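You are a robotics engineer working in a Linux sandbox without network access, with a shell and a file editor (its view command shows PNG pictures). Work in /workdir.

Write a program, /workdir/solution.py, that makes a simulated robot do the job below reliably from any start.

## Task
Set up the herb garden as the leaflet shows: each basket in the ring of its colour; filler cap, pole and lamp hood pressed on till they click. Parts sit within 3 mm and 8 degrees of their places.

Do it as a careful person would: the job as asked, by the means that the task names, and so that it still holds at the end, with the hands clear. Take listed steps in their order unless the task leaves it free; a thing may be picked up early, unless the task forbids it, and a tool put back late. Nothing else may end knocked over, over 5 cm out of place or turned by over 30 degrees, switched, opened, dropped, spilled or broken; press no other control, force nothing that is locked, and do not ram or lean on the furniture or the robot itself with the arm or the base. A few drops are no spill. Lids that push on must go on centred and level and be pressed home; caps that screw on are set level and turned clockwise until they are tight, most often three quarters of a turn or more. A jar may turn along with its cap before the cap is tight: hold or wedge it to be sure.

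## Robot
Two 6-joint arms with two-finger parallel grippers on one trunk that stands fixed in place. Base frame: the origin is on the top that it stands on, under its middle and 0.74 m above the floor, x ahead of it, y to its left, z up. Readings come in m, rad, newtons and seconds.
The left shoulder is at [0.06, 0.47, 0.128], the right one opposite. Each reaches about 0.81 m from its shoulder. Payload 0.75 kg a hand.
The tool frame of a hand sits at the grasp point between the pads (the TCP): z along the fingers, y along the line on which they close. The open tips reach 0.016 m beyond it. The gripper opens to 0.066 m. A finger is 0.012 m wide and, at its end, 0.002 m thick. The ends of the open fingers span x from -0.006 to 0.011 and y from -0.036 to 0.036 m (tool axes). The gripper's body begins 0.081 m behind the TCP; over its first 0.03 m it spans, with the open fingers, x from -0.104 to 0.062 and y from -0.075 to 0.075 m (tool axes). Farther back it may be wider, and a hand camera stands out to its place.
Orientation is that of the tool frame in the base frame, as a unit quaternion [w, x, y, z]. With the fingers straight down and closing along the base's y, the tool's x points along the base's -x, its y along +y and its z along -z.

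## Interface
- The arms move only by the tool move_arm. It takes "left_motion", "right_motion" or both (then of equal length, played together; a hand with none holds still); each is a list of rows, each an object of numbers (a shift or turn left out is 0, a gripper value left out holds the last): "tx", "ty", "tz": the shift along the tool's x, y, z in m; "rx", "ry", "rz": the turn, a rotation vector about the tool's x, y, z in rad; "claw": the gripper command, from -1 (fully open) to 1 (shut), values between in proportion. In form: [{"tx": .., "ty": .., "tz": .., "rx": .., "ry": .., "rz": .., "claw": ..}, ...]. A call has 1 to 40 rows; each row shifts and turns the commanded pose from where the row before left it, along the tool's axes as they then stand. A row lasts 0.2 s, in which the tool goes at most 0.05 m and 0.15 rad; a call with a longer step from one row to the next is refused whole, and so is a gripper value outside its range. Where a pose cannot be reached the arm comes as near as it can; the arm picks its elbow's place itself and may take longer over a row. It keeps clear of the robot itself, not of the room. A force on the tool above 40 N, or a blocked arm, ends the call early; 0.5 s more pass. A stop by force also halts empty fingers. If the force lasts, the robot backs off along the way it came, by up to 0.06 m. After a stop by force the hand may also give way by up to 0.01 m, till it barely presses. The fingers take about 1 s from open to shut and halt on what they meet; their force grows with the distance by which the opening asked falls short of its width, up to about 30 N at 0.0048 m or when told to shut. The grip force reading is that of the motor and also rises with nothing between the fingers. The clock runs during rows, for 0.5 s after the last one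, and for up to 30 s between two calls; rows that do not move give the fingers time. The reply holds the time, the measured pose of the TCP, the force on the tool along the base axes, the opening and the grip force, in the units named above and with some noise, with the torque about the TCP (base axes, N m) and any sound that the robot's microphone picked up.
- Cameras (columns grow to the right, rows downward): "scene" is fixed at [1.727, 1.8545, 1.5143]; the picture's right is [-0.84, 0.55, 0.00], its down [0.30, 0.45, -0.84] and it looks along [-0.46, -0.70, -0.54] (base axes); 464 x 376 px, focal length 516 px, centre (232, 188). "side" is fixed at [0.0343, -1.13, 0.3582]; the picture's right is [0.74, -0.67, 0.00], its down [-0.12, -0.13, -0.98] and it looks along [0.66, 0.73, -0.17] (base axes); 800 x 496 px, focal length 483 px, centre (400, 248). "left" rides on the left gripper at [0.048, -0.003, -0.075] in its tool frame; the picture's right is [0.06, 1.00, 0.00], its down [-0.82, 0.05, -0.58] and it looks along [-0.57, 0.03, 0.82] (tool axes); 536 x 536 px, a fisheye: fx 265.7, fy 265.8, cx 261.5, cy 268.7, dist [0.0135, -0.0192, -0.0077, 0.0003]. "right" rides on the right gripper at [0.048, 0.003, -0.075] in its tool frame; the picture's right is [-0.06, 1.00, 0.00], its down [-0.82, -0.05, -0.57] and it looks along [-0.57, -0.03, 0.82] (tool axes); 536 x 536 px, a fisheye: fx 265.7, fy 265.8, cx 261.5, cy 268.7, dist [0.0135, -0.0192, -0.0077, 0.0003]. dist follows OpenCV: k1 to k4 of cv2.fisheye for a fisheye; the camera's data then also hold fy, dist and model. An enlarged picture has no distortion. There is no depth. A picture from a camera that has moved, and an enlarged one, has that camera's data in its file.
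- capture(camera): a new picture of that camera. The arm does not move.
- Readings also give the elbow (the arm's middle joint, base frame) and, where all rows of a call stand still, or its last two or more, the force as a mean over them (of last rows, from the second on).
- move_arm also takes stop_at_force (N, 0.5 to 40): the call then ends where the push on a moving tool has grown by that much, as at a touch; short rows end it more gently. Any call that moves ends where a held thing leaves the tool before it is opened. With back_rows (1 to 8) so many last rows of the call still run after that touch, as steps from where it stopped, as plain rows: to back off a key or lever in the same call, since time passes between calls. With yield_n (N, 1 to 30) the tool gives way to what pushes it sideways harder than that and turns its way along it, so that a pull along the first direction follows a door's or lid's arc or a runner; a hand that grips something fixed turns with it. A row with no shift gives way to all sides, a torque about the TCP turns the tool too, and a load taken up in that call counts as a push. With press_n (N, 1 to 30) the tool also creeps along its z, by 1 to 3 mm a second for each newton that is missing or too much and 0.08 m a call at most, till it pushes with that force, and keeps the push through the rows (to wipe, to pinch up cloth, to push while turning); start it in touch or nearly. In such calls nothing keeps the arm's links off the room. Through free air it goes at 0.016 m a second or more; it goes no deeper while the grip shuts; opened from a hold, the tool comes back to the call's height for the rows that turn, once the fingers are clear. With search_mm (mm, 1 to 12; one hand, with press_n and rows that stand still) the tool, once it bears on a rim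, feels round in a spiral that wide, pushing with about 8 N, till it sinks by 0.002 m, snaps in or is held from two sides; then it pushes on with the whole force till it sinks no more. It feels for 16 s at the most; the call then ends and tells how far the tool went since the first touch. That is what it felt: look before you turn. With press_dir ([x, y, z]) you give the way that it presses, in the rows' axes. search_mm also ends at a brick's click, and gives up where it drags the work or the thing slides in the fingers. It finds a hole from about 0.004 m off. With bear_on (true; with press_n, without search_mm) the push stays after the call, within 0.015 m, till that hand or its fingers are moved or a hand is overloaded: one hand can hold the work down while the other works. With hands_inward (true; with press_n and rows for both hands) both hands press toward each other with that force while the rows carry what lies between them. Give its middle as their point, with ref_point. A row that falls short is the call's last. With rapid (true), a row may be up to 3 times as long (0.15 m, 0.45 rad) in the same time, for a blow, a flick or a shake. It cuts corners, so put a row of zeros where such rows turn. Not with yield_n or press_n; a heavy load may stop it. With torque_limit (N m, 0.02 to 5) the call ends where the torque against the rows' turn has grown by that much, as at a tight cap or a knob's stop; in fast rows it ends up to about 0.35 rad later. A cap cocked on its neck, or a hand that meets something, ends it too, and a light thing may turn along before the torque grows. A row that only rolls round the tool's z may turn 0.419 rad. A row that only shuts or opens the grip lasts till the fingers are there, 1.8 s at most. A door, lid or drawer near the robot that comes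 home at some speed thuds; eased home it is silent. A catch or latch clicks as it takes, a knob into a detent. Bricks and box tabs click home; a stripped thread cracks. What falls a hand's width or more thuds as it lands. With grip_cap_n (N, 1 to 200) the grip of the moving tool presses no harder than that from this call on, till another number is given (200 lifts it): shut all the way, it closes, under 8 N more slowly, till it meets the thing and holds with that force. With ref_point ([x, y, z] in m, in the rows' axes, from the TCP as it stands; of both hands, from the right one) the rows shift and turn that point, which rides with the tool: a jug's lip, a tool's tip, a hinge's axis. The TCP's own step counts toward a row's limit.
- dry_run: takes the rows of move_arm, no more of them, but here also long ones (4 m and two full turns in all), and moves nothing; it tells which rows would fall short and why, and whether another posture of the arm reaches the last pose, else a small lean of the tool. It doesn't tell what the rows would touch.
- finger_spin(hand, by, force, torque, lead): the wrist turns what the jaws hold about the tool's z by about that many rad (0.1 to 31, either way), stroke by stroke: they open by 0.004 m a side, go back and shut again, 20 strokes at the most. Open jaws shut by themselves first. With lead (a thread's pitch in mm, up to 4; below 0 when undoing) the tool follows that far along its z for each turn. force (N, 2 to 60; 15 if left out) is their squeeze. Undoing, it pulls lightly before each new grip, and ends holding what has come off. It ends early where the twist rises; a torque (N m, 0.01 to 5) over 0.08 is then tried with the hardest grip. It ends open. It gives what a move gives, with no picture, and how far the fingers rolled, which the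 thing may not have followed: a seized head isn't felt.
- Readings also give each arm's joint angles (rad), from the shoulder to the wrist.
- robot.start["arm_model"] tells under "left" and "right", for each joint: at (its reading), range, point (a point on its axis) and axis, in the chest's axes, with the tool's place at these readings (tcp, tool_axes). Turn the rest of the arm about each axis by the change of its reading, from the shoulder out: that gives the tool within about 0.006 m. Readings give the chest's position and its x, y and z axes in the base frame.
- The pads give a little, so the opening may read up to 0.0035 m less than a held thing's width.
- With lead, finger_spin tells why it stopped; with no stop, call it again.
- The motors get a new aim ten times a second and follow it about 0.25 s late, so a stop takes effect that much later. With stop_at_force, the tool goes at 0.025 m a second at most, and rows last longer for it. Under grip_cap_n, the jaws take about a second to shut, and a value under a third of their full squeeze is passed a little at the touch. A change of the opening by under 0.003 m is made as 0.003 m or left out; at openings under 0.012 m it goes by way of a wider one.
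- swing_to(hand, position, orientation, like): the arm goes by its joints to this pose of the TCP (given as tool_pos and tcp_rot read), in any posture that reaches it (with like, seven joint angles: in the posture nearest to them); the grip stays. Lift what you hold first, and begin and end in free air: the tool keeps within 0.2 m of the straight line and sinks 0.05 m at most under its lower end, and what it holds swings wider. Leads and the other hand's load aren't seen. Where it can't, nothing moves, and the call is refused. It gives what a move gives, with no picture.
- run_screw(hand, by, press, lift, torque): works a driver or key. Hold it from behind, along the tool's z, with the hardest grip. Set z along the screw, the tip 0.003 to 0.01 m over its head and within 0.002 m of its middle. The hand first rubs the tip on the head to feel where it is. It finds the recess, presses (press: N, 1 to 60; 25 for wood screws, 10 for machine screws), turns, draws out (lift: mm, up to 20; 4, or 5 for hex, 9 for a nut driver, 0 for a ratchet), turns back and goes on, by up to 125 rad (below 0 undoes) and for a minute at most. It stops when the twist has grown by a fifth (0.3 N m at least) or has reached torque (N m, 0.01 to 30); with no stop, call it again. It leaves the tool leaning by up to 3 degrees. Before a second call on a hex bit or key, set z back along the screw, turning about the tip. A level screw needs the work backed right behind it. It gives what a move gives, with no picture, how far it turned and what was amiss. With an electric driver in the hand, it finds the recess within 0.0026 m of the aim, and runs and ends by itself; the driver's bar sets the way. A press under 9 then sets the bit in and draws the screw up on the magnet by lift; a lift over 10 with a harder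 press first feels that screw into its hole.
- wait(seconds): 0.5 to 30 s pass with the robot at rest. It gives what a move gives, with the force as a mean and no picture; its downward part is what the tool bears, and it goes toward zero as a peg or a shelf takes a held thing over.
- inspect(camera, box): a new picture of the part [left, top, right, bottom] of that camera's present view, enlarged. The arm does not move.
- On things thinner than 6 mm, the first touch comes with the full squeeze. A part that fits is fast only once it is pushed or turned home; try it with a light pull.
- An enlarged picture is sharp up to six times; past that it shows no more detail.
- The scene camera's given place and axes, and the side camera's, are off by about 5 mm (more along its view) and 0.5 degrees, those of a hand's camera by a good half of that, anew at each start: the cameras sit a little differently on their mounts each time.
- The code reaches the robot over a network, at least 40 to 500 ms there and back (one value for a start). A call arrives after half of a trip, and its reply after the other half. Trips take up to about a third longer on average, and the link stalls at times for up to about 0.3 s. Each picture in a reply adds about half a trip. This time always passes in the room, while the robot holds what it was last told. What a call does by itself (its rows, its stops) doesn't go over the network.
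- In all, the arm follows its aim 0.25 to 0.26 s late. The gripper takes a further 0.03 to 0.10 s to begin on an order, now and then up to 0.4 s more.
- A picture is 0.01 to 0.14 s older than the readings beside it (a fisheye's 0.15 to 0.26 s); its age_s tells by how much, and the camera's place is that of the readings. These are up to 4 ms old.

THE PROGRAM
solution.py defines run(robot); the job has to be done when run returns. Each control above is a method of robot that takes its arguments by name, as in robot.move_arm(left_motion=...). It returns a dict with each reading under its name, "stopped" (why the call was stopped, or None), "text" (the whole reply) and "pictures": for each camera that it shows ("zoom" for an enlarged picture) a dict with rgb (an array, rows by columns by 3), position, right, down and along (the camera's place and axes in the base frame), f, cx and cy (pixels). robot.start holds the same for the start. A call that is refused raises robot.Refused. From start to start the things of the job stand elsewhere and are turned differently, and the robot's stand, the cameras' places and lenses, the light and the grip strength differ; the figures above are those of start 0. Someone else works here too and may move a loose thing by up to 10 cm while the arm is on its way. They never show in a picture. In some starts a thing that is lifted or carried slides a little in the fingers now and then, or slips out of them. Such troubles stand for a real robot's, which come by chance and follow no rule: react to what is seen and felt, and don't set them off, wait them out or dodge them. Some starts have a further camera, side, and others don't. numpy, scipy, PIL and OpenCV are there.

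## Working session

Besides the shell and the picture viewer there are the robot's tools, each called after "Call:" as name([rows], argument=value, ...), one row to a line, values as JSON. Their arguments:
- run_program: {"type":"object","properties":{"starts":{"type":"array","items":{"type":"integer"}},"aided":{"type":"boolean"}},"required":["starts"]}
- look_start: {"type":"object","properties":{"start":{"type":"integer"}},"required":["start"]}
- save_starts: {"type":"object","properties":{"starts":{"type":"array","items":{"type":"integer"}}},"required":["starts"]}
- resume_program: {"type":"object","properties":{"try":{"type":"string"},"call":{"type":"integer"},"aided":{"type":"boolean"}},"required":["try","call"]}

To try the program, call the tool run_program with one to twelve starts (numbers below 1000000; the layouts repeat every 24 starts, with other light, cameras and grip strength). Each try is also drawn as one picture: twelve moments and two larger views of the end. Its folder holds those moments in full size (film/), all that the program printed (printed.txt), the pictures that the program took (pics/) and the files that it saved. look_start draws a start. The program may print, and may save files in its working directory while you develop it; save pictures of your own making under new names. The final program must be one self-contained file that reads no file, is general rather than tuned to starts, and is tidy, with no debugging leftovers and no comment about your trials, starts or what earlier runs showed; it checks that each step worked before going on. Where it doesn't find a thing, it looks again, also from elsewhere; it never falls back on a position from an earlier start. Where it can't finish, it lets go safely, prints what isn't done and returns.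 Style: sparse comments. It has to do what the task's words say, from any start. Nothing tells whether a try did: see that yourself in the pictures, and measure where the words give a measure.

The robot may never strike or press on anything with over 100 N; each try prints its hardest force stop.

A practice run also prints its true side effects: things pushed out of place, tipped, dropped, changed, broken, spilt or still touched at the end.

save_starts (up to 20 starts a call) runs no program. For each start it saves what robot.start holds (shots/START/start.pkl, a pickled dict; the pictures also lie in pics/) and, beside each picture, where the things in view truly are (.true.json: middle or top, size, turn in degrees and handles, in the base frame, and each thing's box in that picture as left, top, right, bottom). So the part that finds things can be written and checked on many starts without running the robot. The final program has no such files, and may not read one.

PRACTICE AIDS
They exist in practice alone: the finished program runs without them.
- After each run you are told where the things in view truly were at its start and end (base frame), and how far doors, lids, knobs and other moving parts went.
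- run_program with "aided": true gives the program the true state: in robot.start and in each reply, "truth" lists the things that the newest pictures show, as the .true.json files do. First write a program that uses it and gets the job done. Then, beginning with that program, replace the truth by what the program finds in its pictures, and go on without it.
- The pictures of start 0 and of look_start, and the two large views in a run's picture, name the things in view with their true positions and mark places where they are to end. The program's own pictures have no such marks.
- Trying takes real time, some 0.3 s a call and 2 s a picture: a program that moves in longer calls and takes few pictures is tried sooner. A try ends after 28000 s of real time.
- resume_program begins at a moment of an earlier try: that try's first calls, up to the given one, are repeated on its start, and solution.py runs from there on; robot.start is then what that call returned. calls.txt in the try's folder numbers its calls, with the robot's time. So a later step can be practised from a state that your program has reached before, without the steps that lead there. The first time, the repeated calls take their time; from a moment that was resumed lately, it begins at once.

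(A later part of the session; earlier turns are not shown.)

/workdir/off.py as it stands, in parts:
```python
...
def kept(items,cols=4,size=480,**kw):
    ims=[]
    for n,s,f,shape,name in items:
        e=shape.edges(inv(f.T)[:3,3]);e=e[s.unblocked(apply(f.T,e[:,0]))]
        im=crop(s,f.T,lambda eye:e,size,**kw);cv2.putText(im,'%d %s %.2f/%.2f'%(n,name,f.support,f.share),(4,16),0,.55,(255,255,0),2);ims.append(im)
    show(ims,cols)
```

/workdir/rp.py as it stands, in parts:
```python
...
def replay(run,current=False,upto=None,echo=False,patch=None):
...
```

Call:
run_program(starts=[0,1,2,3,4,6,7,8], aided=true)

```text
start 0: the program ran to its end; ended at 1430 s after 884 calls; force stops 0; side effects: none; picture: runs/013_start0/film.png
truly, at the start (base frame, m): herb garden tank middle [0.483, 0.097, 0.038], turned 138.0 degrees; water pump middle [0.5, 0.461, 0.025], turned -176.0 degrees; grow deck middle [0.422, -0.233, 0.018], turned 94.0 degrees; green seed basket middle [0.626, -0.22, 0.026], turned 94.0 degrees; peat cone middle [0.63, -0.277, 0.029], turned 94.0 degrees; sprouting dome middle [0.612, 0.309, 0.021], turned 92.0 degrees; yellow seed basket middle [0.555, -0.282, 0.026], turned 94.0 degrees; peat cone middle [0.583, -0.164, 0.029], turned -58.0 degrees; sprouting dome middle [0.609, 0.384, 0.021], turned 92.0 degrees; red seed basket middle [0.633, -0.335, 0.026], turned 94.0 degrees; peat cone middle [0.559, -0.34, 0.029], turned 94.0 degrees; sprouting dome middle [0.607, 0.459, 0.021], turned 92.0 degrees; purple seed basket middle [0.619, -0.104, 0.026], turned 94.0 degrees; peat cone middle [0.519, -0.237, 0.029], turned 109.0 degrees; sprouting dome middle [0.537, 0.307, 0.021], turned 92.0 degrees; blue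 seed basket middle [0.514, -0.172, 0.026], turned -57.0 degrees
truly, at the end (base frame, m): herb garden tank middle [0.435, 0.149, 0.038], turned -1.0 degrees; water pump middle [0.435, 0.135, 0.025], turned 179.0 degrees; grow deck middle [0.434, 0.136, 0.081], turned 0.0 degrees; green seed basket middle [0.344, 0.109, 0.067], turned -165.0 degrees; peat cone middle [0.479, 0.165, 0.073], turned 121.0 degrees; sprouting dome middle [0.391, 0.166, 0.096], turned 71.0 degrees; yellow seed basket middle [0.434, 0.107, 0.067], turned -167.0 degrees; peat cone middle [0.524, 0.107, 0.073], turned -35.0 degrees; sprouting dome middle [0.345, 0.109, 0.096], turned 83.0 degrees; red seed basket middle [0.523, 0.107, 0.067], turned 134.0 degrees; peat cone middle [0.39, 0.166, 0.073], turned 139.0 degrees; sprouting dome middle [0.525, 0.107, 0.096], turned 49.0 degrees; purple seed basket middle [0.39, 0.167, 0.067], turned 135.0 degrees; peat cone middle [0.345, 0.108, 0.073], turned 136.0 degrees; sprouting dome middle [0.435, 0.108, 0.096], turned 76.0 degrees; blue seed basket middle [0.48, 0.165, 0.067], turned -12.0 degrees
Trying again: the right arm was stopped: stopped in row 4 (right hand): the held thing left the tool; the commanded pose is now the measured one.
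Trying again: the red basket is not where it was.
Trying again: the red basket is not where it was.
Trying again: the red basket is not where it was.
Trying again: the filler cap did not click.
cpu 61 calls 885

start 1: the program ran to its end; ended at 638 s after 397 calls; force stops 0; side effects: none; picture: runs/013_start1/film.png
truly, at the start (base frame, m): herb garden tank middle [0.502, 0.09, 0.038], turned 147.0 degrees; water pump middle [0.536, 0.472, 0.025], turned 86.0 degrees; grow deck middle [0.405, -0.225, 0.018], turned 90.0 degrees; green seed basket middle [0.61, -0.225, 0.026], turned 90.0 degrees; peat cone middle [0.644, -0.292, 0.029], turned 67.0 degrees; sprouting dome middle [0.6, 0.322, 0.021], turned 86.0 degrees; yellow seed basket middle [0.535, -0.283, 0.026], turned 90.0 degrees; peat cone middle [0.61, -0.167, 0.029], turned 90.0 degrees; sprouting dome middle [0.606, 0.396, 0.021], turned 86.0 degrees; red seed basket middle [0.61, -0.341, 0.026], turned 90.0 degrees; peat cone middle [0.535, -0.341, 0.029], turned 90.0 degrees; sprouting dome middle [0.614, 0.461, 0.021], turned -113.0 degrees; purple seed basket middle [0.61, -0.109, 0.026], turned 90.0 degrees; peat cone middle [0.535, -0.225, 0.029], turned 90.0 degrees; sprouting dome middle [0.497, 0.321, 0.021], turned 90.0 degrees; blue seed basket middle [0.535, -0.167, 0.026], turned 90.0 degrees
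truly, at the end (base frame, m): herb garden tank middle [0.457, 0.045, 0.038], turned 3.0 degrees; water pump middle [0.457, 0.032, 0.025], turned 3.0 degrees; grow deck middle [0.457, 0.031, 0.081], turned 3.0 degrees; green seed basket middle [0.61, -0.225, 0.026], turned 90.0 degrees; peat cone middle [0.644, -0.292, 0.029], turned 67.0 degrees; sprouting dome middle [0.6, 0.322, 0.021], turned 86.0 degrees; yellow seed basket middle [0.535, -0.283, 0.026], turned 90.0 degrees; peat cone middle [0.61, -0.167, 0.029], turned 90.0 degrees; sprouting dome middle [0.606, 0.396, 0.021], turned 86.0 degrees; red seed basket middle [0.548, 0.007, 0.067], turned 122.0 degrees; peat cone middle [0.535, -0.341, 0.029], turned 90.0 degrees; sprouting dome middle [0.614, 0.461, 0.021], turned -113.0 degrees; purple seed basket middle [0.61, -0.109, 0.026], turned 90.0 degrees; peat cone middle [0.535, -0.225, 0.029], turned 90.0 degrees; sprouting dome middle [0.497, 0.321, 0.021], turned 90.0 degrees; blue seed basket middle [0.499, 0.063, 0.067], turned 153.0 degrees
Trying again: the red basket is not where it was.
Trying again: the red basket is not where it was.
Trying again: the cone is not where it was.
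Trying again: the cone is not where it was.
Trying again: the cone is not where it was.
Trying again: the cone is not where it was.
Trying again: the cone is not where it was.
Trying again: the cone is not where it was.
Trying again: the purple basket is not where it was.
Trying again: the purple basket is not where it was.
Trying again: the purple basket is not where it was.
Trying again: the purple basket is not where it was.
Trying again: the purple basket is not where it was.
Stopped: too many setbacks with the baskets. Not done: baskets, cones, domes, filler cap, pole, lamp hood.
cpu 45 calls 398

start 2: the program ran to its end; ended at 726 s after 495 calls; force stops 0; side effects: none; picture: runs/013_start2/film.png
truly, at the start (base frame, m): herb garden tank middle [0.502, 0.111, 0.038], turned -174.0 degrees; water pump middle [0.512, 0.448, 0.025], turned 175.0 degrees; grow deck middle [0.415, -0.226, 0.018], turned 91.0 degrees; green seed basket middle [0.62, -0.222, 0.026], turned 91.0 degrees; peat cone middle [0.605, -0.292, 0.029], turned 121.0 degrees; sprouting dome middle [0.618, 0.302, 0.021], turned 92.0 degrees; yellow seed basket middle [0.546, -0.281, 0.026], turned 91.0 degrees; peat cone middle [0.589, -0.157, 0.029], turned 44.0 degrees; sprouting dome middle [0.616, 0.377, 0.021], turned 92.0 degrees; red seed basket middle [0.595, -0.337, 0.026], turned 175.0 degrees; peat cone middle [0.547, -0.339, 0.029], turned 91.0 degrees; sprouting dome middle [0.613, 0.452, 0.021], turned 92.0 degrees; purple seed basket middle [0.618, -0.106, 0.026], turned 91.0 degrees; peat cone middle [0.545, -0.223, 0.029], turned 91.0 degrees; sprouting dome middle [0.553, 0.303, 0.021], turned 84.0 degrees; blue seed basket middle [0.518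, -0.162, 0.026], turned -60.0 degrees
truly, at the end (base frame, m): herb garden tank middle [0.451, 0.038, 0.038], turned 2.0 degrees; water pump middle [0.452, 0.024, 0.025], turned 2.0 degrees; grow deck middle [0.451, 0.024, 0.081], turned 2.0 degrees; green seed basket middle [0.62, -0.222, 0.026], turned 91.0 degrees; peat cone middle [0.605, -0.292, 0.029], turned 121.0 degrees; sprouting dome middle [0.618, 0.302, 0.021], turned 92.0 degrees; yellow seed basket middle [0.546, -0.281, 0.026], turned 91.0 degrees; peat cone middle [0.589, -0.157, 0.029], turned 44.0 degrees; sprouting dome middle [0.616, 0.377, 0.021], turned 92.0 degrees; red seed basket middle [0.595, -0.337, 0.026], turned 175.0 degrees; peat cone middle [0.547, -0.339, 0.029], turned 91.0 degrees; sprouting dome middle [0.613, 0.452, 0.021], turned 92.0 degrees; purple seed basket middle [0.618, -0.106, 0.026], turned 91.0 degrees; peat cone middle [0.545, -0.223, 0.029], turned 91.0 degrees; sprouting dome middle [0.553, 0.303, 0.021], turned 84.0 degrees; blue seed basket middle [0.527, -0.164, 0.028], turned -87.0 degrees
Trying again: the blue basket is not between the fingers.
Trying again: the blue basket is not between the fingers.
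Trying again: the blue basket is not between the fingers.
Trying again: the blue basket does not go in.
Stopped: the blue basket is not to be seen. Not done: baskets, cones, domes, filler cap, pole, lamp hood.
cpu 49 calls 496

start 3: the program ran to its end; ended at 815 s after 597 calls; force stops 0; side effects: none; picture: runs/013_start3/film.png
truly, at the start (base frame, m): herb garden tank middle [0.505, 0.134, 0.038], turned -10.0 degrees; water pump middle [0.538, 0.474, 0.025], turned 88.0 degrees; grow deck middle [0.423, -0.219, 0.018], turned 89.0 degrees; green seed basket middle [0.628, -0.222, 0.026], turned 89.0 degrees; peat cone middle [0.627, -0.28, 0.029], turned 89.0 degrees; sprouting dome middle [0.607, 0.326, 0.021], turned 88.0 degrees; yellow seed basket middle [0.552, -0.279, 0.026], turned 89.0 degrees; peat cone middle [0.628, -0.164, 0.029], turned 89.0 degrees; sprouting dome middle [0.61, 0.401, 0.021], turned 88.0 degrees; red seed basket middle [0.626, -0.338, 0.026], turned 89.0 degrees; peat cone middle [0.551, -0.337, 0.029], turned 89.0 degrees; sprouting dome middle [0.621, 0.47, 0.021], turned -71.0 degrees; purple seed basket middle [0.629, -0.106, 0.026], turned 89.0 degrees; peat cone middle [0.553, -0.221, 0.029], turned 89.0 degrees; sprouting dome middle [0.532, 0.329, 0.021], turned 88.0 degrees; blue seed basket middle [0.553, -0.163, 0.026], turned 89.0 degrees
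truly, at the end (base frame, m): herb garden tank middle [0.46, 0.038, 0.038], turned 2.0 degrees; water pump middle [0.46, 0.024, 0.025], turned 2.0 degrees; grow deck middle [0.461, 0.025, 0.081], turned 2.0 degrees; green seed basket middle [0.372, -0.006, 0.067], turned 88.0 degrees; peat cone middle [0.551, 0.0, 0.073], turned 133.0 degrees; sprouting dome middle [0.607, 0.326, 0.021], turned 88.0 degrees; yellow seed basket middle [0.462, -0.003, 0.067], turned 93.0 degrees; peat cone middle [0.372, -0.007, 0.073], turned 117.0 degrees; sprouting dome middle [0.61, 0.401, 0.021], turned 88.0 degrees; red seed basket middle [0.551, 0.0, 0.067], turned 88.0 degrees; peat cone middle [0.462, -0.002, 0.073], turned 121.0 degrees; sprouting dome middle [0.621, 0.47, 0.021], turned -71.0 degrees; purple seed basket middle [0.415, 0.052, 0.067], turned -164.0 degrees; peat cone middle [0.416, 0.052, 0.073], turned 119.0 degrees; sprouting dome middle [0.532, 0.329, 0.021], turned 88.0 degrees; blue seed basket middle [0.505, 0.056, 0.067], turned 154.0 degrees
Trying again: the tank is not where it was.
Trying again: the purple basket is not where it was.
Trying again: the purple basket is not where it was.
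Trying again: the purple basket is not where it was.
Trying again: the purple basket is not where it was.
Trying again: the cone does not sit right.
Stopped: there is no way to take the cone. Not done: cones, domes, filler cap, pole, lamp hood.
cpu 92 calls 598

start 4: the program ran to its end; ended at 1328 s after 912 calls; force stops 0; side effects: none; picture: runs/013_start4/film.png
truly, at the start (base frame, m): herb garden tank middle [0.493, 0.112, 0.038], turned 101.0 degrees; water pump middle [0.536, 0.472, 0.025], turned 87.0 degrees; grow deck middle [0.41, -0.211, 0.018], turned 85.0 degrees; green seed basket middle [0.614, -0.228, 0.026], turned 85.0 degrees; peat cone middle [0.609, -0.285, 0.029], turned 85.0 degrees; sprouting dome middle [0.591, 0.312, 0.021], turned 11.0 degrees; yellow seed basket middle [0.535, -0.279, 0.026], turned 85.0 degrees; peat cone middle [0.57, -0.226, 0.029], turned 180.0 degrees; sprouting dome middle [0.607, 0.399, 0.021], turned 87.0 degrees; red seed basket middle [0.605, -0.343, 0.026], turned 85.0 degrees; peat cone middle [0.53, -0.337, 0.029], turned 85.0 degrees; sprouting dome middle [0.623, 0.477, 0.021], turned -8.0 degrees; purple seed basket middle [0.648, -0.1, 0.026], turned 32.0 degrees; peat cone middle [0.505, -0.212, 0.029], turned -28.0 degrees; sprouting dome middle [0.529, 0.327, 0.021], turned 87.0 degrees; blue seed basket middle [0.581, -0.105, 0.026], turned -4.0 degrees
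truly, at the end (base frame, m): herb garden tank middle [0.44, 0.147, 0.038], turned 0.0 degrees; water pump middle [0.44, 0.134, 0.025], turned 1.0 degrees; grow deck middle [0.44, 0.134, 0.081], turned 0.0 degrees; green seed basket middle [0.351, 0.107, 0.067], turned 142.0 degrees; peat cone middle [0.532, 0.105, 0.073], turned 120.0 degrees; sprouting dome middle [0.396, 0.163, 0.096], turned -26.0 degrees; yellow seed basket middle [0.441, 0.106, 0.067], turned 141.0 degrees; peat cone middle [0.441, 0.107, 0.073], turned -162.0 degrees; sprouting dome middle [0.352, 0.106, 0.096], turned 26.0 degrees; red seed basket middle [0.531, 0.105, 0.067], turned 100.0 degrees; peat cone middle [0.352, 0.107, 0.073], turned 136.0 degrees; sprouting dome middle [0.531, 0.105, 0.096], turned -51.0 degrees; purple seed basket middle [0.397, 0.165, 0.067], turned 72.0 degrees; peat cone middle [0.397, 0.165, 0.073], turned -2.0 degrees; sprouting dome middle [0.441, 0.106, 0.096], turned 81.0 degrees; blue seed basket middle [0.486, 0.165, 0.067], turned -19.0 degrees
Trying again: the left arm was stopped: stopped in row 4 (left hand): the held thing left the tool; the commanded pose is now the measured one.
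Trying again: the red basket is not where it was.
Trying again: the red basket is not where it was.
Trying again: the cone is not where it was.
Trying again: the filler cap did not click.
cpu 57 calls 913

start 6: the program ran to its end; ended at 765 s after 432 calls; force stops 0; side effects: none; picture: runs/013_start6/film.png
truly, at the start (base frame, m): herb garden tank middle [0.523, 0.073, 0.038], turned -26.0 degrees; water pump middle [0.531, 0.445, 0.025], turned 86.0 degrees; grow deck middle [0.405, -0.225, 0.018], turned 90.0 degrees; green seed basket middle [0.61, -0.225, 0.026], turned 90.0 degrees; peat cone middle [0.56, -0.292, 0.029], turned 172.0 degrees; sprouting dome middle [0.595, 0.295, 0.021], turned 86.0 degrees; yellow seed basket middle [0.508, -0.297, 0.026], turned 0.0 degrees; peat cone middle [0.582, -0.159, 0.029], turned 58.0 degrees; sprouting dome middle [0.6, 0.37, 0.021], turned 86.0 degrees; red seed basket middle [0.61, -0.341, 0.026], turned 90.0 degrees; peat cone middle [0.502, -0.344, 0.029], turned 132.0 degrees; sprouting dome middle [0.591, 0.448, 0.021], turned -75.0 degrees; purple seed basket middle [0.61, -0.109, 0.026], turned 90.0 degrees; peat cone middle [0.501, -0.215, 0.029], turned -77.0 degrees; sprouting dome middle [0.52, 0.301, 0.021], turned 86.0 degrees; blue seed basket middle [0.535, -0.167, 0.026], turned 90.0 degrees
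truly, at the end (base frame, m): herb garden tank middle [0.459, 0.039, 0.038], turned 3.0 degrees; water pump middle [0.459, 0.026, 0.025], turned 3.0 degrees; grow deck middle [0.458, 0.032, 0.085], turned 3.0 degrees; green seed basket middle [0.61, -0.225, 0.026], turned 90.0 degrees; peat cone middle [0.56, -0.292, 0.029], turned 172.0 degrees; sprouting dome middle [0.595, 0.295, 0.021], turned 86.0 degrees; yellow seed basket middle [0.508, -0.297, 0.026], turned 0.0 degrees; peat cone middle [0.582, -0.159, 0.029], turned 58.0 degrees; sprouting dome middle [0.6, 0.37, 0.021], turned 86.0 degrees; red seed basket middle [0.61, -0.341, 0.026], turned 90.0 degrees; peat cone middle [0.502, -0.344, 0.029], turned 132.0 degrees; sprouting dome middle [0.591, 0.448, 0.021], turned -75.0 degrees; purple seed basket middle [0.61, -0.109, 0.026], turned 90.0 degrees; peat cone middle [0.501, -0.215, 0.029], turned -77.0 degrees; sprouting dome middle [0.52, 0.301, 0.021], turned 86.0 degrees; blue seed basket middle [0.535, -0.167, 0.026], turned 90.0 degrees
Trying again: the deck does not sit right.
Trying again: the deck is not where it was.
Trying again: the deck is not where it was.
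Trying again: the deck is not where it was.
Trying again: the deck is not where it was.
Trying again: the deck is not where it was.
Trying again: the deck is not where it was.
Trying again: the deck is not where it was.
Trying again: the deck is not where it was.
Trying again: the deck is not where it was.
Trying again: the deck is not where it was.
Stopped: too many setbacks with the deck. Not done: deck, baskets, cones, domes, filler cap, pole, lamp hood.
cpu 33 calls 433

start 7: the program ran to its end; ended at 704 s after 412 calls; force stops 0; side effects: none; picture: runs/013_start7/film.png
truly, at the start (base frame, m): herb garden tank middle [0.483, 0.097, 0.038], turned 19.0 degrees; water pump middle [0.528, 0.456, 0.025], turned 95.0 degrees; grow deck middle [0.405, -0.225, 0.018], turned 90.0 degrees; green seed basket middle [0.61, -0.225, 0.026], turned 90.0 degrees; peat cone middle [0.498, -0.215, 0.029], turned -117.0 degrees; sprouting dome middle [0.616, 0.319, 0.021], turned 95.0 degrees; yellow seed basket middle [0.535, -0.283, 0.026], turned 90.0 degrees; peat cone middle [0.61, -0.167, 0.029], turned 90.0 degrees; sprouting dome middle [0.609, 0.394, 0.021], turned 95.0 degrees; red seed basket middle [0.631, -0.313, 0.026], turned -102.0 degrees; peat cone middle [0.535, -0.341, 0.029], turned 90.0 degrees; sprouting dome middle [0.602, 0.468, 0.021], turned 95.0 degrees; purple seed basket middle [0.61, -0.109, 0.026], turned 90.0 degrees; peat cone middle [0.535, -0.225, 0.029], turned 90.0 degrees; sprouting dome middle [0.541, 0.312, 0.021], turned 95.0 degrees; blue seed basket middle [0.535, -0.167, 0.026], turned 90.0 degrees
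truly, at the end (base frame, m): herb garden tank middle [0.456, 0.035, 0.038], turned 2.0 degrees; water pump middle [0.456, 0.022, 0.025], turned 2.0 degrees; grow deck middle [0.456, 0.023, 0.081], turned 2.0 degrees; green seed basket middle [0.61, -0.225, 0.026], turned 90.0 degrees; peat cone middle [0.498, -0.215, 0.029], turned -117.0 degrees; sprouting dome middle [0.616, 0.319, 0.021], turned 95.0 degrees; yellow seed basket middle [0.535, -0.283, 0.026], turned 90.0 degrees; peat cone middle [0.61, -0.167, 0.029], turned 90.0 degrees; sprouting dome middle [0.609, 0.394, 0.021], turned 95.0 degrees; red seed basket middle [0.631, -0.313, 0.026], turned -102.0 degrees; peat cone middle [0.535, -0.341, 0.029], turned 90.0 degrees; sprouting dome middle [0.602, 0.468, 0.021], turned 95.0 degrees; purple seed basket middle [0.61, -0.109, 0.026], turned 90.0 degrees; peat cone middle [0.535, -0.225, 0.029], turned 90.0 degrees; sprouting dome middle [0.541, 0.312, 0.021], turned 95.0 degrees; blue seed basket middle [0.535, -0.167, 0.026], turned 90.0 degrees
Trying again: the tank is not where it was.
Trying again: the red basket is not where it was.
Trying again: the red basket is not where it was.
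Trying again: the red basket is not where it was.
Trying again: the red basket is not where it was.
Trying again: the red basket is not where it was.
Trying again: the red basket is not where it was.
Trying again: the red basket is not where it was.
Trying again: the red basket is not where it was.
Trying again: the red basket is not where it was.
Trying again: the red basket is not where it was.
Trying again: the red basket is not where it was.
Trying again: the red basket is not where it was.
Trying again: the red basket is not where it was.
Trying again: the red basket is not where it was.
Trying again: the red basket is not where it was.
Stopped: too many setbacks with the baskets. Not done: baskets, cones, domes, filler cap, pole, lamp hood.
cpu 43 calls 413

start 8: the program ran to its end; ended at 935 s after 667 calls; force stops 0; side effects: none; picture: runs/013_start8/film.png
truly, at the start (base frame, m): herb garden tank middle [0.532, 0.076, 0.038], turned -160.0 degrees; water pump middle [0.523, 0.455, 0.025], turned 91.0 degrees; grow deck middle [0.416, -0.225, 0.018], turned 92.0 degrees; green seed basket middle [0.621, -0.219, 0.026], turned 92.0 degrees; peat cone middle [0.602, -0.287, 0.029], turned -62.0 degrees; sprouting dome middle [0.601, 0.312, 0.021], turned 91.0 degrees; yellow seed basket middle [0.548, -0.279, 0.026], turned 92.0 degrees; peat cone middle [0.62, -0.161, 0.029], turned 92.0 degrees; sprouting dome middle [0.599, 0.387, 0.021], turned 91.0 degrees; red seed basket middle [0.625, -0.335, 0.026], turned 92.0 degrees; peat cone middle [0.511, -0.339, 0.029], turned 64.0 degrees; sprouting dome middle [0.597, 0.462, 0.021], turned 91.0 degrees; purple seed basket middle [0.618, -0.103, 0.026], turned 92.0 degrees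; peat cone middle [0.546, -0.221, 0.029], turned 92.0 degrees; sprouting dome middle [0.526, 0.31, 0.021], turned 91.0 degrees; blue seed basket middle [0.545, -0.163, 0.026], turned 92.0 degrees
truly, at the end (base frame, m): herb garden tank middle [0.465, 0.043, 0.038], turned 3.0 degrees; water pump middle [0.466, 0.029, 0.025], turned 3.0 degrees; grow deck middle [0.466, 0.029, 0.081], turned 3.0 degrees; green seed basket middle [0.378, -0.003, 0.067], turned 133.0 degrees; peat cone middle [0.468, 0.001, 0.073], turned -30.0 degrees; sprouting dome middle [0.601, 0.312, 0.021], turned 91.0 degrees; yellow seed basket middle [0.468, 0.0, 0.067], turned 127.0 degrees; peat cone middle [0.556, 0.005, 0.073], turned 134.0 degrees; sprouting dome middle [0.599, 0.387, 0.021], turned 91.0 degrees; red seed basket middle [0.557, 0.005, 0.067], turned 104.0 degrees; peat cone middle [0.419, 0.056, 0.073], turned 110.0 degrees; sprouting dome middle [0.597, 0.462, 0.021], turned 91.0 degrees; purple seed basket middle [0.419, 0.056, 0.067], turned -164.0 degrees; peat cone middle [0.378, -0.004, 0.073], turned 125.0 degrees; sprouting dome middle [0.526, 0.31, 0.021], turned 91.0 degrees; blue seed basket middle [0.509, 0.062, 0.067], turned 155.0 degrees
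Trying again: the cone is not where it was.
Trying again: the cone does not sit right.
Trying again: the cone is not where it was.
Stopped: there is no way to take the cone. Not done: cones, domes, filler cap, pole, lamp hood.
cpu 99 calls 668
```

```bash
cd /workdir; cat /tmp/mon.txt | awk 'NR%3==0' | head -20
for k in 1 7; do echo == $k; grep -n -B6 "SETBACK" runs/013_start$k/dbg.txt | cut -c1-150 | head -70; done
```

```text
03:41:04 1845 17 4.46
03:47:04 1866 17 0.13
03:53:05 1716 16 0.35
03:59:05 954 7 0.13
04:05:05 761 5 0.04
04:11:05 756 5 0.00
04:17:05 568 3 0.01
04:23:05 294 1 0.03
04:29:05 287 1 0.00
04:35:05 287 1 0.00
== 1
209- 193   fit green basket 0.969 0.427 [ 0.6 -0.4  0.1 -1.6 -1.3 -0. ]
210- 193   fit yellow basket 0 0 [0. 0. 0. 0. 0. 0.]
211- 193   fit cone 1 1 [ 0.2 -0.   0.5 -0.4 -0.2  0. ]
212- 193   fit cone 1 0.209 [-0.4 -0.7  0.   0.1 -0.  -0. ]
213- 193    trim [-0.5705 -0.0678  0.0285]
214- 196   fit red basket 0.532 1 [ 0.1  0.1  0.8 -1.7 -4.8  0. ]
215: 196 SETBACK the red basket is not where it was
--
219- 207   found 0.972 [ 0.6016 -0.3489  0.0046] 14 0.0592
220- 207 SEEK red basket [ 0.6049 -0.3501  0.    ] 0.972 [ 0.6016 -0.3489  0.0046  0.0592  0.2446]
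221- 207   choose right 0.0153
222- 207 carry right red basket [ 0.6016 -0.3489  0.0046] 0.0592 grip 9 to [0.5483 0.001  0.0454]
223- 207   travel [ 0.5993 -0.349   0.1003] -0.005 (0, 0)
224- 210   fit red basket 0.541 1 [ 1.4 -1.3  0.1  1.   3.2 -0. ]
225: 210 SETBACK the red basket is not where it was
--
232- 219 carry right red basket [ 0.6015 -0.3486  0.0043] 0.0659 grip 9 to [0.5483 0.001  0.0454]
233- 219   travel [ 0.5998 -0.3506  0.1001] -0.005 (0, 0)
234- 222   fit red basket 0.918 1 [ 1.1 -0.7 -0.   1.1  4.6 -0. ]
235- 222   fit green basket 0.844 1 [ 0.5  0.5 -0.3  0.2  3.3 -0. ]
236- 222   fit yellow basket 0.784 0.5 [ 0.6  2.4  0.1  0.2 -0.7 -0. ]
237- 222   fit cone 0.576 0.943 [0.3 1.3 0.  0.7 0.3 0. ]
238: 222 SETBACK the cone is not where it was
--
245- 231 carry right red basket [ 0.6042 -0.3494  0.0043] 0.0047 grip 9 to [0.5483 0.001  0.0454]
246- 231   travel [ 0.6012 -0.3511  0.1   ] -0.005 (0, 0)
247- 234   fit red basket 0.931 1 [ 0.1  0.1 -0.   1.9  3.5 -0. ]
248- 234   fit green basket 0.883 1 [ 0.5  0.3 -0.1  1.1  3.6 -0. ]
249- 234   fit yellow basket 0.75 0.486 [ 0.1  0.1  0.   0.7 -0.9 -0. ]
250- 234   fit cone 0.567 0.957 [1.1 0.4 0.  0.4 0.2 0. ]
251: 234 SETBACK the cone is not where it was
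--
258- 243 carry right red basket [ 0.6044 -0.3493  0.0043] 0.00399 grip 9 to [0.5483 0.001  0.0454]
259- 243   travel [ 0.6013 -0.351   0.1   ] -0.005 (0, 0)
260- 246   fit red basket 0.903 1 [-0.3  0.1 -0.1  0.3  4.1  0. ]
261- 246   fit green basket 0.857 1 [ 0.1  0.3 -0.1  0.3  2.5 -0. ]
262- 246   fit yellow basket 0.75 0.486 [ 0.   0.1  0.   0.9 -0.8 -0. ]
263- 246   fit cone 0.591 0.943 [1.2 0.5 0.  0.7 0.2 0. ]
264: 246 SETBACK the cone is not where it was
--
271- 255 carry right red basket [ 0.6041 -0.3493  0.0042] 0.00413 grip 9 to [0.5483 0.001  0.0454]
272- 255   travel [ 0.6011 -0.3509  0.1   ] -0.005 (0, 0)
273- 258   fit red basket 0.931 1 [ 0.1 -0.1  0.   0.7  3.7 -0. ]
274- 258   fit green basket 0.857 1 [ 0.  -0.  -0.1  0.7  3.3 -0. ]
275- 258   fit yellow basket 0.778 0.486 [-0.1 -0.   0.   1.6 -0.3  0. ]
276- 258   fit cone 0.567 0.957 [1.4 0.5 0.  0.3 0.2 0. ]
277: 258 SETBACK the cone is not where it was
--
284- 267 carry right red basket [ 0.6043 -0.3493  0.0042] 0.00373 grip 9 to [0.5483 0.001  0.0454]
285- 267   travel [ 0.6013 -0.351   0.1   ] -0.005 (0, 0)
286- 270   fit red basket 0.944 1 [-0.2 -0.1 -0.1 -0.4  3.9  0. ]
287- 270   fit green basket 0.909 1 [-0.1 -0.  -0.1  1.7  2.9 -0. ]
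288- 270   fit yellow basket 0.771 0.473 [-0.1 -0.2  0.   0.6 -0.3 -0. ]
289- 270   fit cone 0.582 0.957 [1.7 0.5 0.1 1.1 0.5 0. ]
290: 270 SETBACK the cone is not where it was
--
297- 279 carry right red basket [ 0.6042 -0.3494  0.0042] 0.00388 grip 9 to [0.5483 0.001  0.0454]
298- 279   travel [ 0.6012 -0.3511  0.1   ] -0.005 (0, 0)
299- 282   fit red basket 0.931 1 [-0.1  0.2  0.   1.7  4.6 -0. ]
300- 282   fit green basket 0.87 1 [ 0.2  0.3 -0.   1.8  1.7 -0. ]
301- 282   fit yellow basket 0.771 0.473 [ 0.1  0.2  0.1  1.3 -0.9  0. ]
302- 282   fit cone 0.567 0.957 [1.5 0.7 0.  1.6 0.7 0. ]
303: 282 SETBACK the cone is not where it was
--
349- 324   fit red basket 0.69 0.973 [-0.6 -0.4 -0.3 -4.7  5.2 -0. ]
350- 324   holds [-0.5 -0.3 -0.3] 0.00699 0
351- 324   choose right 0.0141
352- 324 carry right purple basket [ 0.6111 -0.1165  0.0027] 0.00231 grip 7 to [0.4112 0.0538 0.0456]
353- 324   travel [ 0.6089 -0.1167  0.099 ] 0.00136 (0, 0.04)
354- 328   fit purple basket 0.563 1 [-1.1  0.4  0.2 -2.9 -2.3 -0. ]
== 7
57-  43   found 0.903 [0.5187 0.5344 0.0029] 95 0.00541
58-  43   found 0.839 [0.5938 0.5407 0.0029] -18.6 0.00473
59-  43 stations -0.0849 0.277
60-  43 drag [0.4875 0.0871] 18.7 grip 16 [-0.047  0.061  0.07 ] [8.     0.0075] 8
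61-  43   travel [0.4234 0.1297 0.115 ] -0.005 (0, 0)
62-  46   fit tank 0.212 0.653 [-7.7 -6.3 -0.1 -1.7 -1.8 -0.1]
63:  46 SETBACK the tank is not where it was
--
175- 168   fit red basket 0.603 1 [-0.  -0.5  0.5  0.2 -6.9 -0. ]
176- 168   fit green basket 0.884 0.597 [ 0.2 -0.1  0.2  1.5 -3.6 -0. ]
177- 168   fit yellow basket 0 0 [-0.  0. -0. -0. -0. -0.]
178- 168   fit cone 0 0 [ 0. -0. -0.  0.  0. -0.]
179- 168    trim [ 0.1303 -0.0785 -0.0693]
180- 171   fit red basket 0.447 1 [ 1.1 -1.8  0.6  0.5 -5.4  0. ]
181: 171 SETBACK the red basket is not where it was
--
190- 185   fit red basket 1 1 [-0.   0.  -0.  -0.1  0.   0. ]
191- 185   fit green basket 0.829 0.486 [-0.5 -0.2  0.1 -0.6 -1.  -0. ]
192- 185   fit yellow basket 0 0 [0. 0. 0. 0. 0. 0.]
193- 185   fit cone 0 0 [ 0.  0.  0. -0.  0. -0.]
194- 185    trim [-0.6104 -0.2481  0.0327]
195- 188   fit red basket 0.566 1 [-0.1 -0.1  0.2 -1.  -3.2  0. ]
196: 188 SETBACK the red basket is not where it was
--
205- 202   fit red basket 0.972 1 [-0.1 -0.3  0.1  0.2  0.1  0. ]
206- 202   fit green basket 0.794 0.466 [-0.  -0.   0.1 -0.6 -1.2 -0. ]
207- 202   fit yellow basket 0 0 [ 0. -0. -0.  0.  0.  0.]
208- 202   fit cone 0 0 [ 0.  0.  0. -0.  0.  0.]
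209- 202    trim [-0.4709  0.5697  0.0308]
210- 205   fit red basket 0.526 1 [-0.2 -0.1 -0.1 -1.6  0.1  0. ]
211: 205 SETBACK the red basket is not where it was
--
220- 219   fit red basket 0.986 1 [-0.  -0.1 -0.2  0.6  0.6  0. ]
221- 219   fit green basket 0.839 0.437 [-0.1  0.2  0.1 -0.6 -1.2  0. ]
222- 219   fit yellow basket 0 0 [ 0.  0.  0. -0. -0.  0.]
223- 219   fit cone 0 0 [ 0.  0.  0. -0.  0. -0.]
224- 219    trim [-2.016   1.4145  0.109 ]
225- 222   fit red basket 0.592 1 [ 0.1 -0.4  0.3 -2.9 -2.5 -0. ]
226: 222 SETBACK the red basket is not where it was
--
235- 236   fit red basket 0.958 1 [ 0.4 -0.2  0.1 -0.8  1.4 -0. ]
236- 236   fit green basket 0.857 0.486 [ 0.1  0.   0.1 -0.2 -1.6 -0. ]
237- 236   fit yellow basket 0 0 [ 0.  0. -0. -0.  0. -0.]
238- 236   fit cone 0 0 [-0.  0.  0.  0. -0. -0.]
239- 236    trim [-0.3712  0.3331 -0.0504]
240- 239   fit red basket 0.592 1 [ 0.3 -0.4  0.2 -1.3 -2.5 -0. ]
241: 239 SETBACK the red basket is not where it was
--
250- 253   fit red basket 1 1 [ 0.  -0.1 -0.1  2.3 -0.4 -0. ]
251- 253   fit green basket 0.8 0.486 [ 0.2 -0.   0.1 -0.4 -1.6 -0. ]
252- 253   fit yellow basket 0 0 [ 0.  0.  0. -0. -0.  0.]
253- 253   fit cone 0 0 [0. 0. 0. 0. 0. 0.]
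254- 253    trim [-0.3587 -0.1276 -0.0018]
255- 256   fit red basket 0.553 1 [-0.  -0.5  0.1 -1.  -0.8 -0. ]
256: 256 SETBACK the red basket is not where it was
--
265- 270   fit red basket 0.93 1 [ 0.5 -0.2 -0.1 -1.3  0.8  0. ]
266- 270   fit green basket 0.8 0.486 [-0.2  0.   0.1 -0.7 -1.6 -0. ]
267- 270   fit yellow basket 0 0 [ 0.  0. -0. -0. -0.  0.]
268- 270   fit cone 0 0 [ 0.  0.  0. -0.  0.  0.]
269- 270    trim [-0.2525 -0.2824  0.0862]
270- 273   fit red basket 0.579 1 [-0.2 -0.1  0.  -1.7 -1.3  0. ]
271: 273 SETBACK the red basket is not where it was
--
280- 287   fit red basket 0.972 1 [-0.3 -0.2 -0.1 -0.1  0.1  0. ]
281- 287   fit green basket 0.788 0.458 [-0.5 -0.   0.1 -0.3 -0.3 -0. ]
282- 287   fit yellow basket 0 0 [-0.  0.  0.  0. -0.  0.]
283- 287   fit cone 0 0 [-0.  0.  0.  0.  0.  0.]
284- 287    trim [-0.7594  0.2801  0.1802]
285- 290   fit red basket 0.579 1 [ 0.3 -0.1  0.3 -2.6 -2.7 -0. ]
```

```bash
cd /workdir && cat > a.py <<'E'
import rp,off
from off import *
K=[]
m,job=rp.replay('013_start7',upto=190);K+=[k for k in m.KEPT if k[0] in (168,171,185,188) and 'red' in k[4]]
m,job=rp.replay('013_start1',upto=330);K+=[k for k in m.KEPT if (k[0] in (196,210) and 'red' in k[4]) or (k[0]==222 and 'cone' in k[4]) or (k[0]==328)]
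off.kept(K[:8],4,440,gamma=.75)
E
python3 a.py 2>&1 | grep -v Trying
```

```text
(no output)
```

View /tmp/m.png

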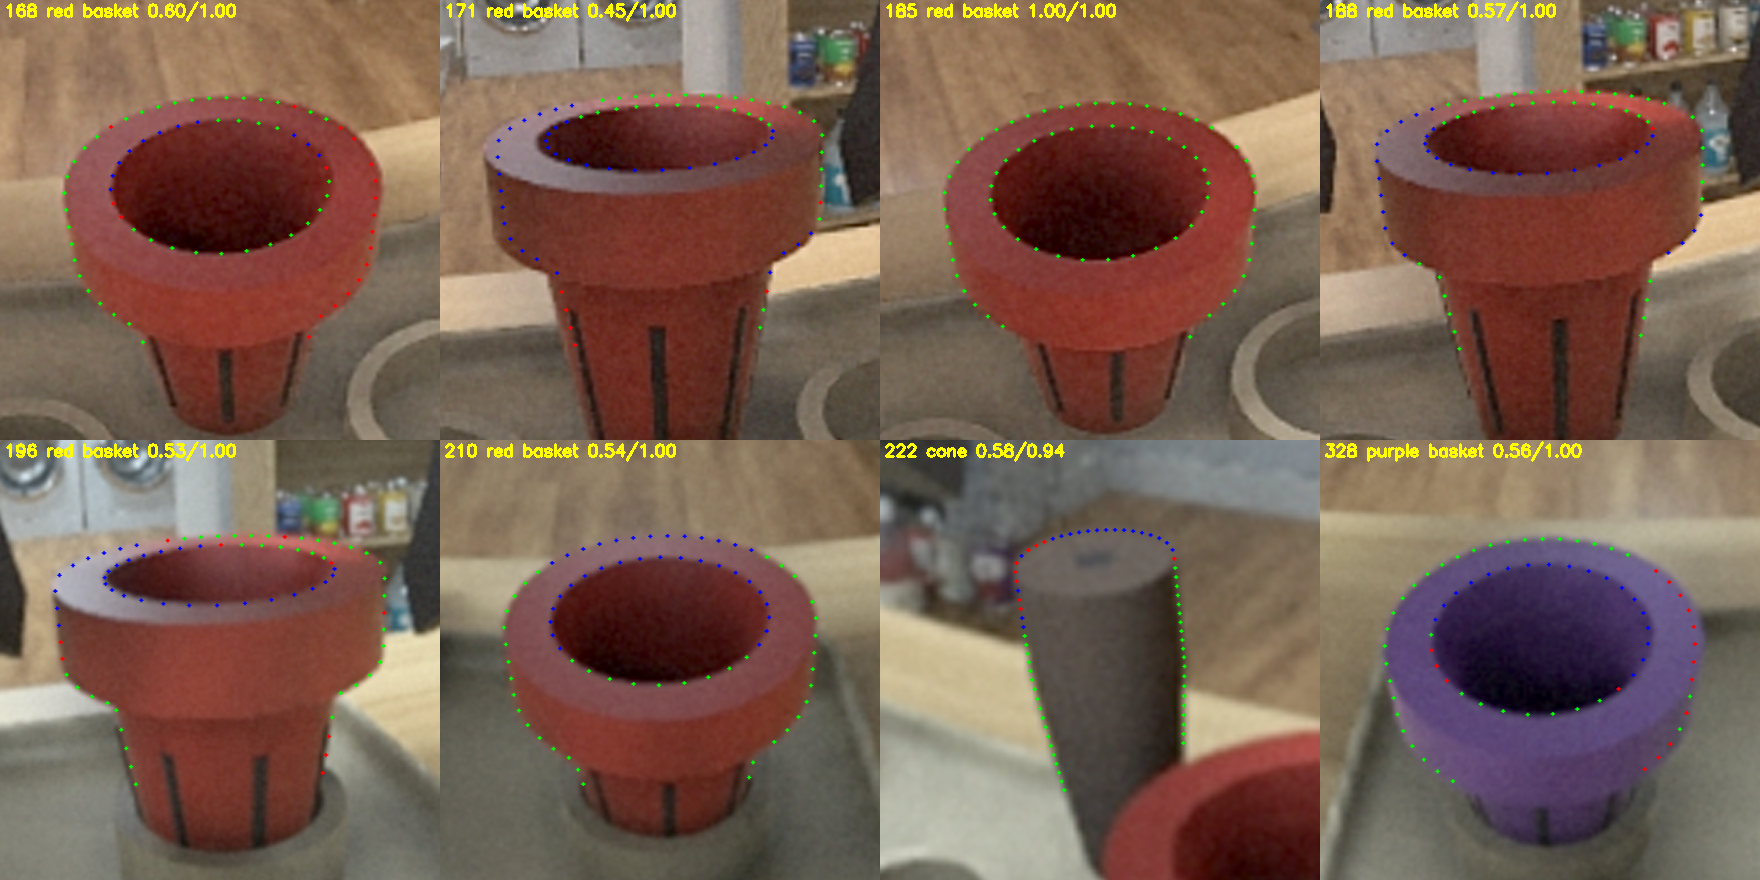

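```bash
cd /workdir && echo == 2; awk '$1>=170' runs/013_start2/dbg.txt | grep -v "travel\|fit .*basket 0 0\|fit cone\|fit green\|fit yellow\|fit purple" | cut -c1-150 | head -90
```

```text
== 2
 170    trim [-5.8904  0.9898  1.1815]
 171    trim [-8.6559 -1.7908  1.4292]
 173   gap 0.0003 0.039
 173 SETBACK the blue basket is not between the fingers
 184   found 0.953 [ 0.5241 -0.1618  0.0037] 32.8 0.047
 184 SEEK blue basket [ 0.5263 -0.1618  0.    ] 0.953 [ 0.5241 -0.1618  0.0037  0.047   0.573 ]
 184   choose right 0.0168
 184 carry right blue basket [ 0.5241 -0.1618  0.0037] 0.047 grip 9 to [0.5041 0.0547 0.0451]
 187   fit blue basket 0.861 1 [ 0.8 -0.3 -0.1 -1.   3.6 -0. ]
 187    trim [-0.0847  2.1255  0.3021]
 190   fit blue basket 0.684 0.987 [ 1.1 -0.5  0.5 -3.9 -6.1 -0. ]
 190   at grasp [  4.6  -2.8   7.2  17.7 -10.5  21.1] -8.4
 191    trim [-7.3967 -1.6251  0.6701]
 192    trim [-4.4653  3.6891  0.9086]
 193    trim [-2.8023 -4.4095  0.3465]
 194    trim [-6.0384  0.8945  1.3737]
 195    trim [-7.2836  0.4185  1.7507]
 197   gap 0.0004 0.039
 197 SETBACK the blue basket is not between the fingers
 208   found 0.911 [ 0.5242 -0.162   0.0034] 33.1 0.0508
 208 SEEK blue basket [ 0.5269 -0.1611  0.    ] 0.911 [ 0.5242 -0.162   0.0034  0.0508  0.5781]
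 208   choose right 0.0168
 208 carry right blue basket [ 0.5242 -0.162   0.0034] 0.0508 grip 9 to [0.5041 0.0547 0.0451]
 211   fit blue basket 0.875 1 [ 0.8 -0.4  0.1 -1.1  1.2 -0. ]
 211    trim [-0.7002  1.858   0.2467]
 214   fit blue basket 0.658 0.987 [ 0.9 -0.1  0.5 -2.5 -5.1 -0. ]
 214   at grasp [  4.4  -2.9   8.4  17.4 -10.7  15.1] -9
 215    trim [-2.6153  1.0957  0.5398]
 216    trim [-4.5106  0.3587  0.7113]
 217    trim [-8.5032 -2.0299  0.5586]
 218    trim [-11.2482   3.0405   1.3152]
 219    trim [-12.1942   0.8577   1.241 ]
 221   gap 0 0.039
 221 SETBACK the blue basket is not between the fingers
 232   found 0.944 [ 0.5241 -0.1619  0.0035] 32.4 0.0524
 232 SEEK blue basket [ 0.5268 -0.1611  0.    ] 0.944 [ 0.5241 -0.1619  0.0035  0.0524  0.5648]
 232   choose right 0.0168
 232 carry right blue basket [ 0.5241 -0.1619  0.0035] 0.0524 grip 9 to [0.5041 0.0547 0.0451]
 235   fit blue basket 0.863 1 [ 1.1 -0.3  0.3 -2.2  1.1 -0. ]
 235    trim [-0.2968  0.4584  0.1004]
 238   fit blue basket 0.705 1 [ 0.4 -0.3  0.5 -3.7 -5.2  0. ]
 238   at grasp [ 7.  -0.4 10.7 14.  -4.7  9.6] -12.5
 239    trim [-2.9177  1.8664  0.6117]
 240    trim [-4.8916  1.4252  0.7936]
 241    trim [-3.1939  0.0126  0.4978]
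 242    trim [-4.7587  3.2799  0.964 ]
 243    trim [-5.368   1.1919  0.8895]
 245   gap 0.0378 0.039
 248   fit blue basket 0.592 0.922 [-2.5  1.8 -0.1 27.  48.5 -0.6]
 248   fit blue basket 0.556 0.923 [-2.7  1.9 -0.1 31.1 57.3 -1.3]
 248   fit blue basket 0.556 0.923 [-2.8  1.9 -0.1 31.  58.1 -1.2]
 253   fit deck 0.992 0.443 [ 1.   2.1  0.4  2.2  2.1 -1.7]
 253   fit blue basket 0.653 0.935 [-2.8  2.1 -0.1 33.1 53.3  0.1]
 253   fit blue basket 0.639 0.935 [-2.8  2.4 -0.1 39.9 53.9 -1.3]
 253   fit blue basket 0.644 0.936 [-2.7  2.3 -0.1 40.1 54.1 -1.3]
 256   fit deck 1 0.408 [ 0.2 -0.5  0.1  2.   2.1  0.1]
 256   fit blue basket 0.583 0.935 [-2.5  2.  -0.2 32.1 46.8  0. ]
 256   fit blue basket 0.597 0.935 [-2.5  2.1 -0.2 36.5 48.4 -0.8]
 256   fit blue basket 0.597 0.935 [-2.5  2.1 -0.2 36.1 48.9 -0.8]
 256    trim [ 3.3851 -3.9865 -0.811 ]
 257    trim [ 1.1053 -5.4834 -0.5796]
 258    trim [ 3.2832 -3.1609 -0.674 ]
 259    trim [ 2.4704 -4.6403 -0.5564]
 260    trim [ 2.751  -4.5626 -0.5424]
 262   at place [ 16.6   4.2  23.3 -19.8 -84.4  35.9]
 263   at place [  28.1    1.3   19.6  -37.5 -137.1   49.9]
 265   fit blue basket 0.188 0.908 [ 0.1  0.2 -0.1  1.1 -4.1 -1.2]
 265   fit blue basket 0.246 0.908 [-2.   1.   0.8 11.5  4.6  0.3]
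 265   fit blue basket 0.468 0.775 [-17.8   5.6  23.6 181.3 541.   10.7]
 265   holds [ 4.2 24.7 17.6] 0.138 0
 265 BLOCKED blue basket
 268   fit blue basket 0.174 0.908 [-0.4 -0.   0.  -0.9  5.4 -0.2]
 268   fit blue basket 0.319 0.896 [-4.5  1.6  1.9 21.6 60.6  0.5]
 268   fit blue basket 0.343 0.909 [-4.6  1.7  2.  23.1 62.3  1.6]
 271   fit deck 1 0.365 [-0.4  0.2  0.   2.3  2.8  2.6]
 271   fit blue basket 0.132 0.895 [ 0.2 -0.5  0.6 -2.6  3.9  1.2]
 271   fit blue basket 0.203 0.896 [-4.8  1.5  2.2 22.5 61.2  1.6]
 271   fit blue basket 0.516 0.775 [-18.2   5.6  24.1 181.3 558.7  10.6]
 274   fit deck 1 0.433 [ 0.4 -0.4  0.3  2.1  1.2 -1.6]
 274   fit blue basket 0.087 0.908 [-0.5  0.3 -0.1  3.3  8.  -0.4]
 274   fit blue basket 0.188 0.896 [-2.8  1.2  1.6 13.3 29.5 -0.7]
 274   fit blue basket 0.508 0.762 [-18.4   5.6  24.2 181.1 565.   10.9]
 274    trim [ 4.9374 -4.2231 -0.5338]
 275    trim [-1.0128 -3.2137 -0.4526]
 276    trim [ 1.8905 -2.9172 -0.4441]
 277    trim [ 1.9023 -3.2931 -0.5541]
 278    trim [ 1.7453 -3.1843 -0.557 ]
 280   at place [  8.2   2.1   9.   -2.7 -45.9  37. ]
 281   at place [ 12.2   1.8   6.9  -4.8 -67.5  54.4]
 283   fit blue basket 0.0323 0.816 [ 0.   0.  -0.2 -0.5 -3.7 -0. ]
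```

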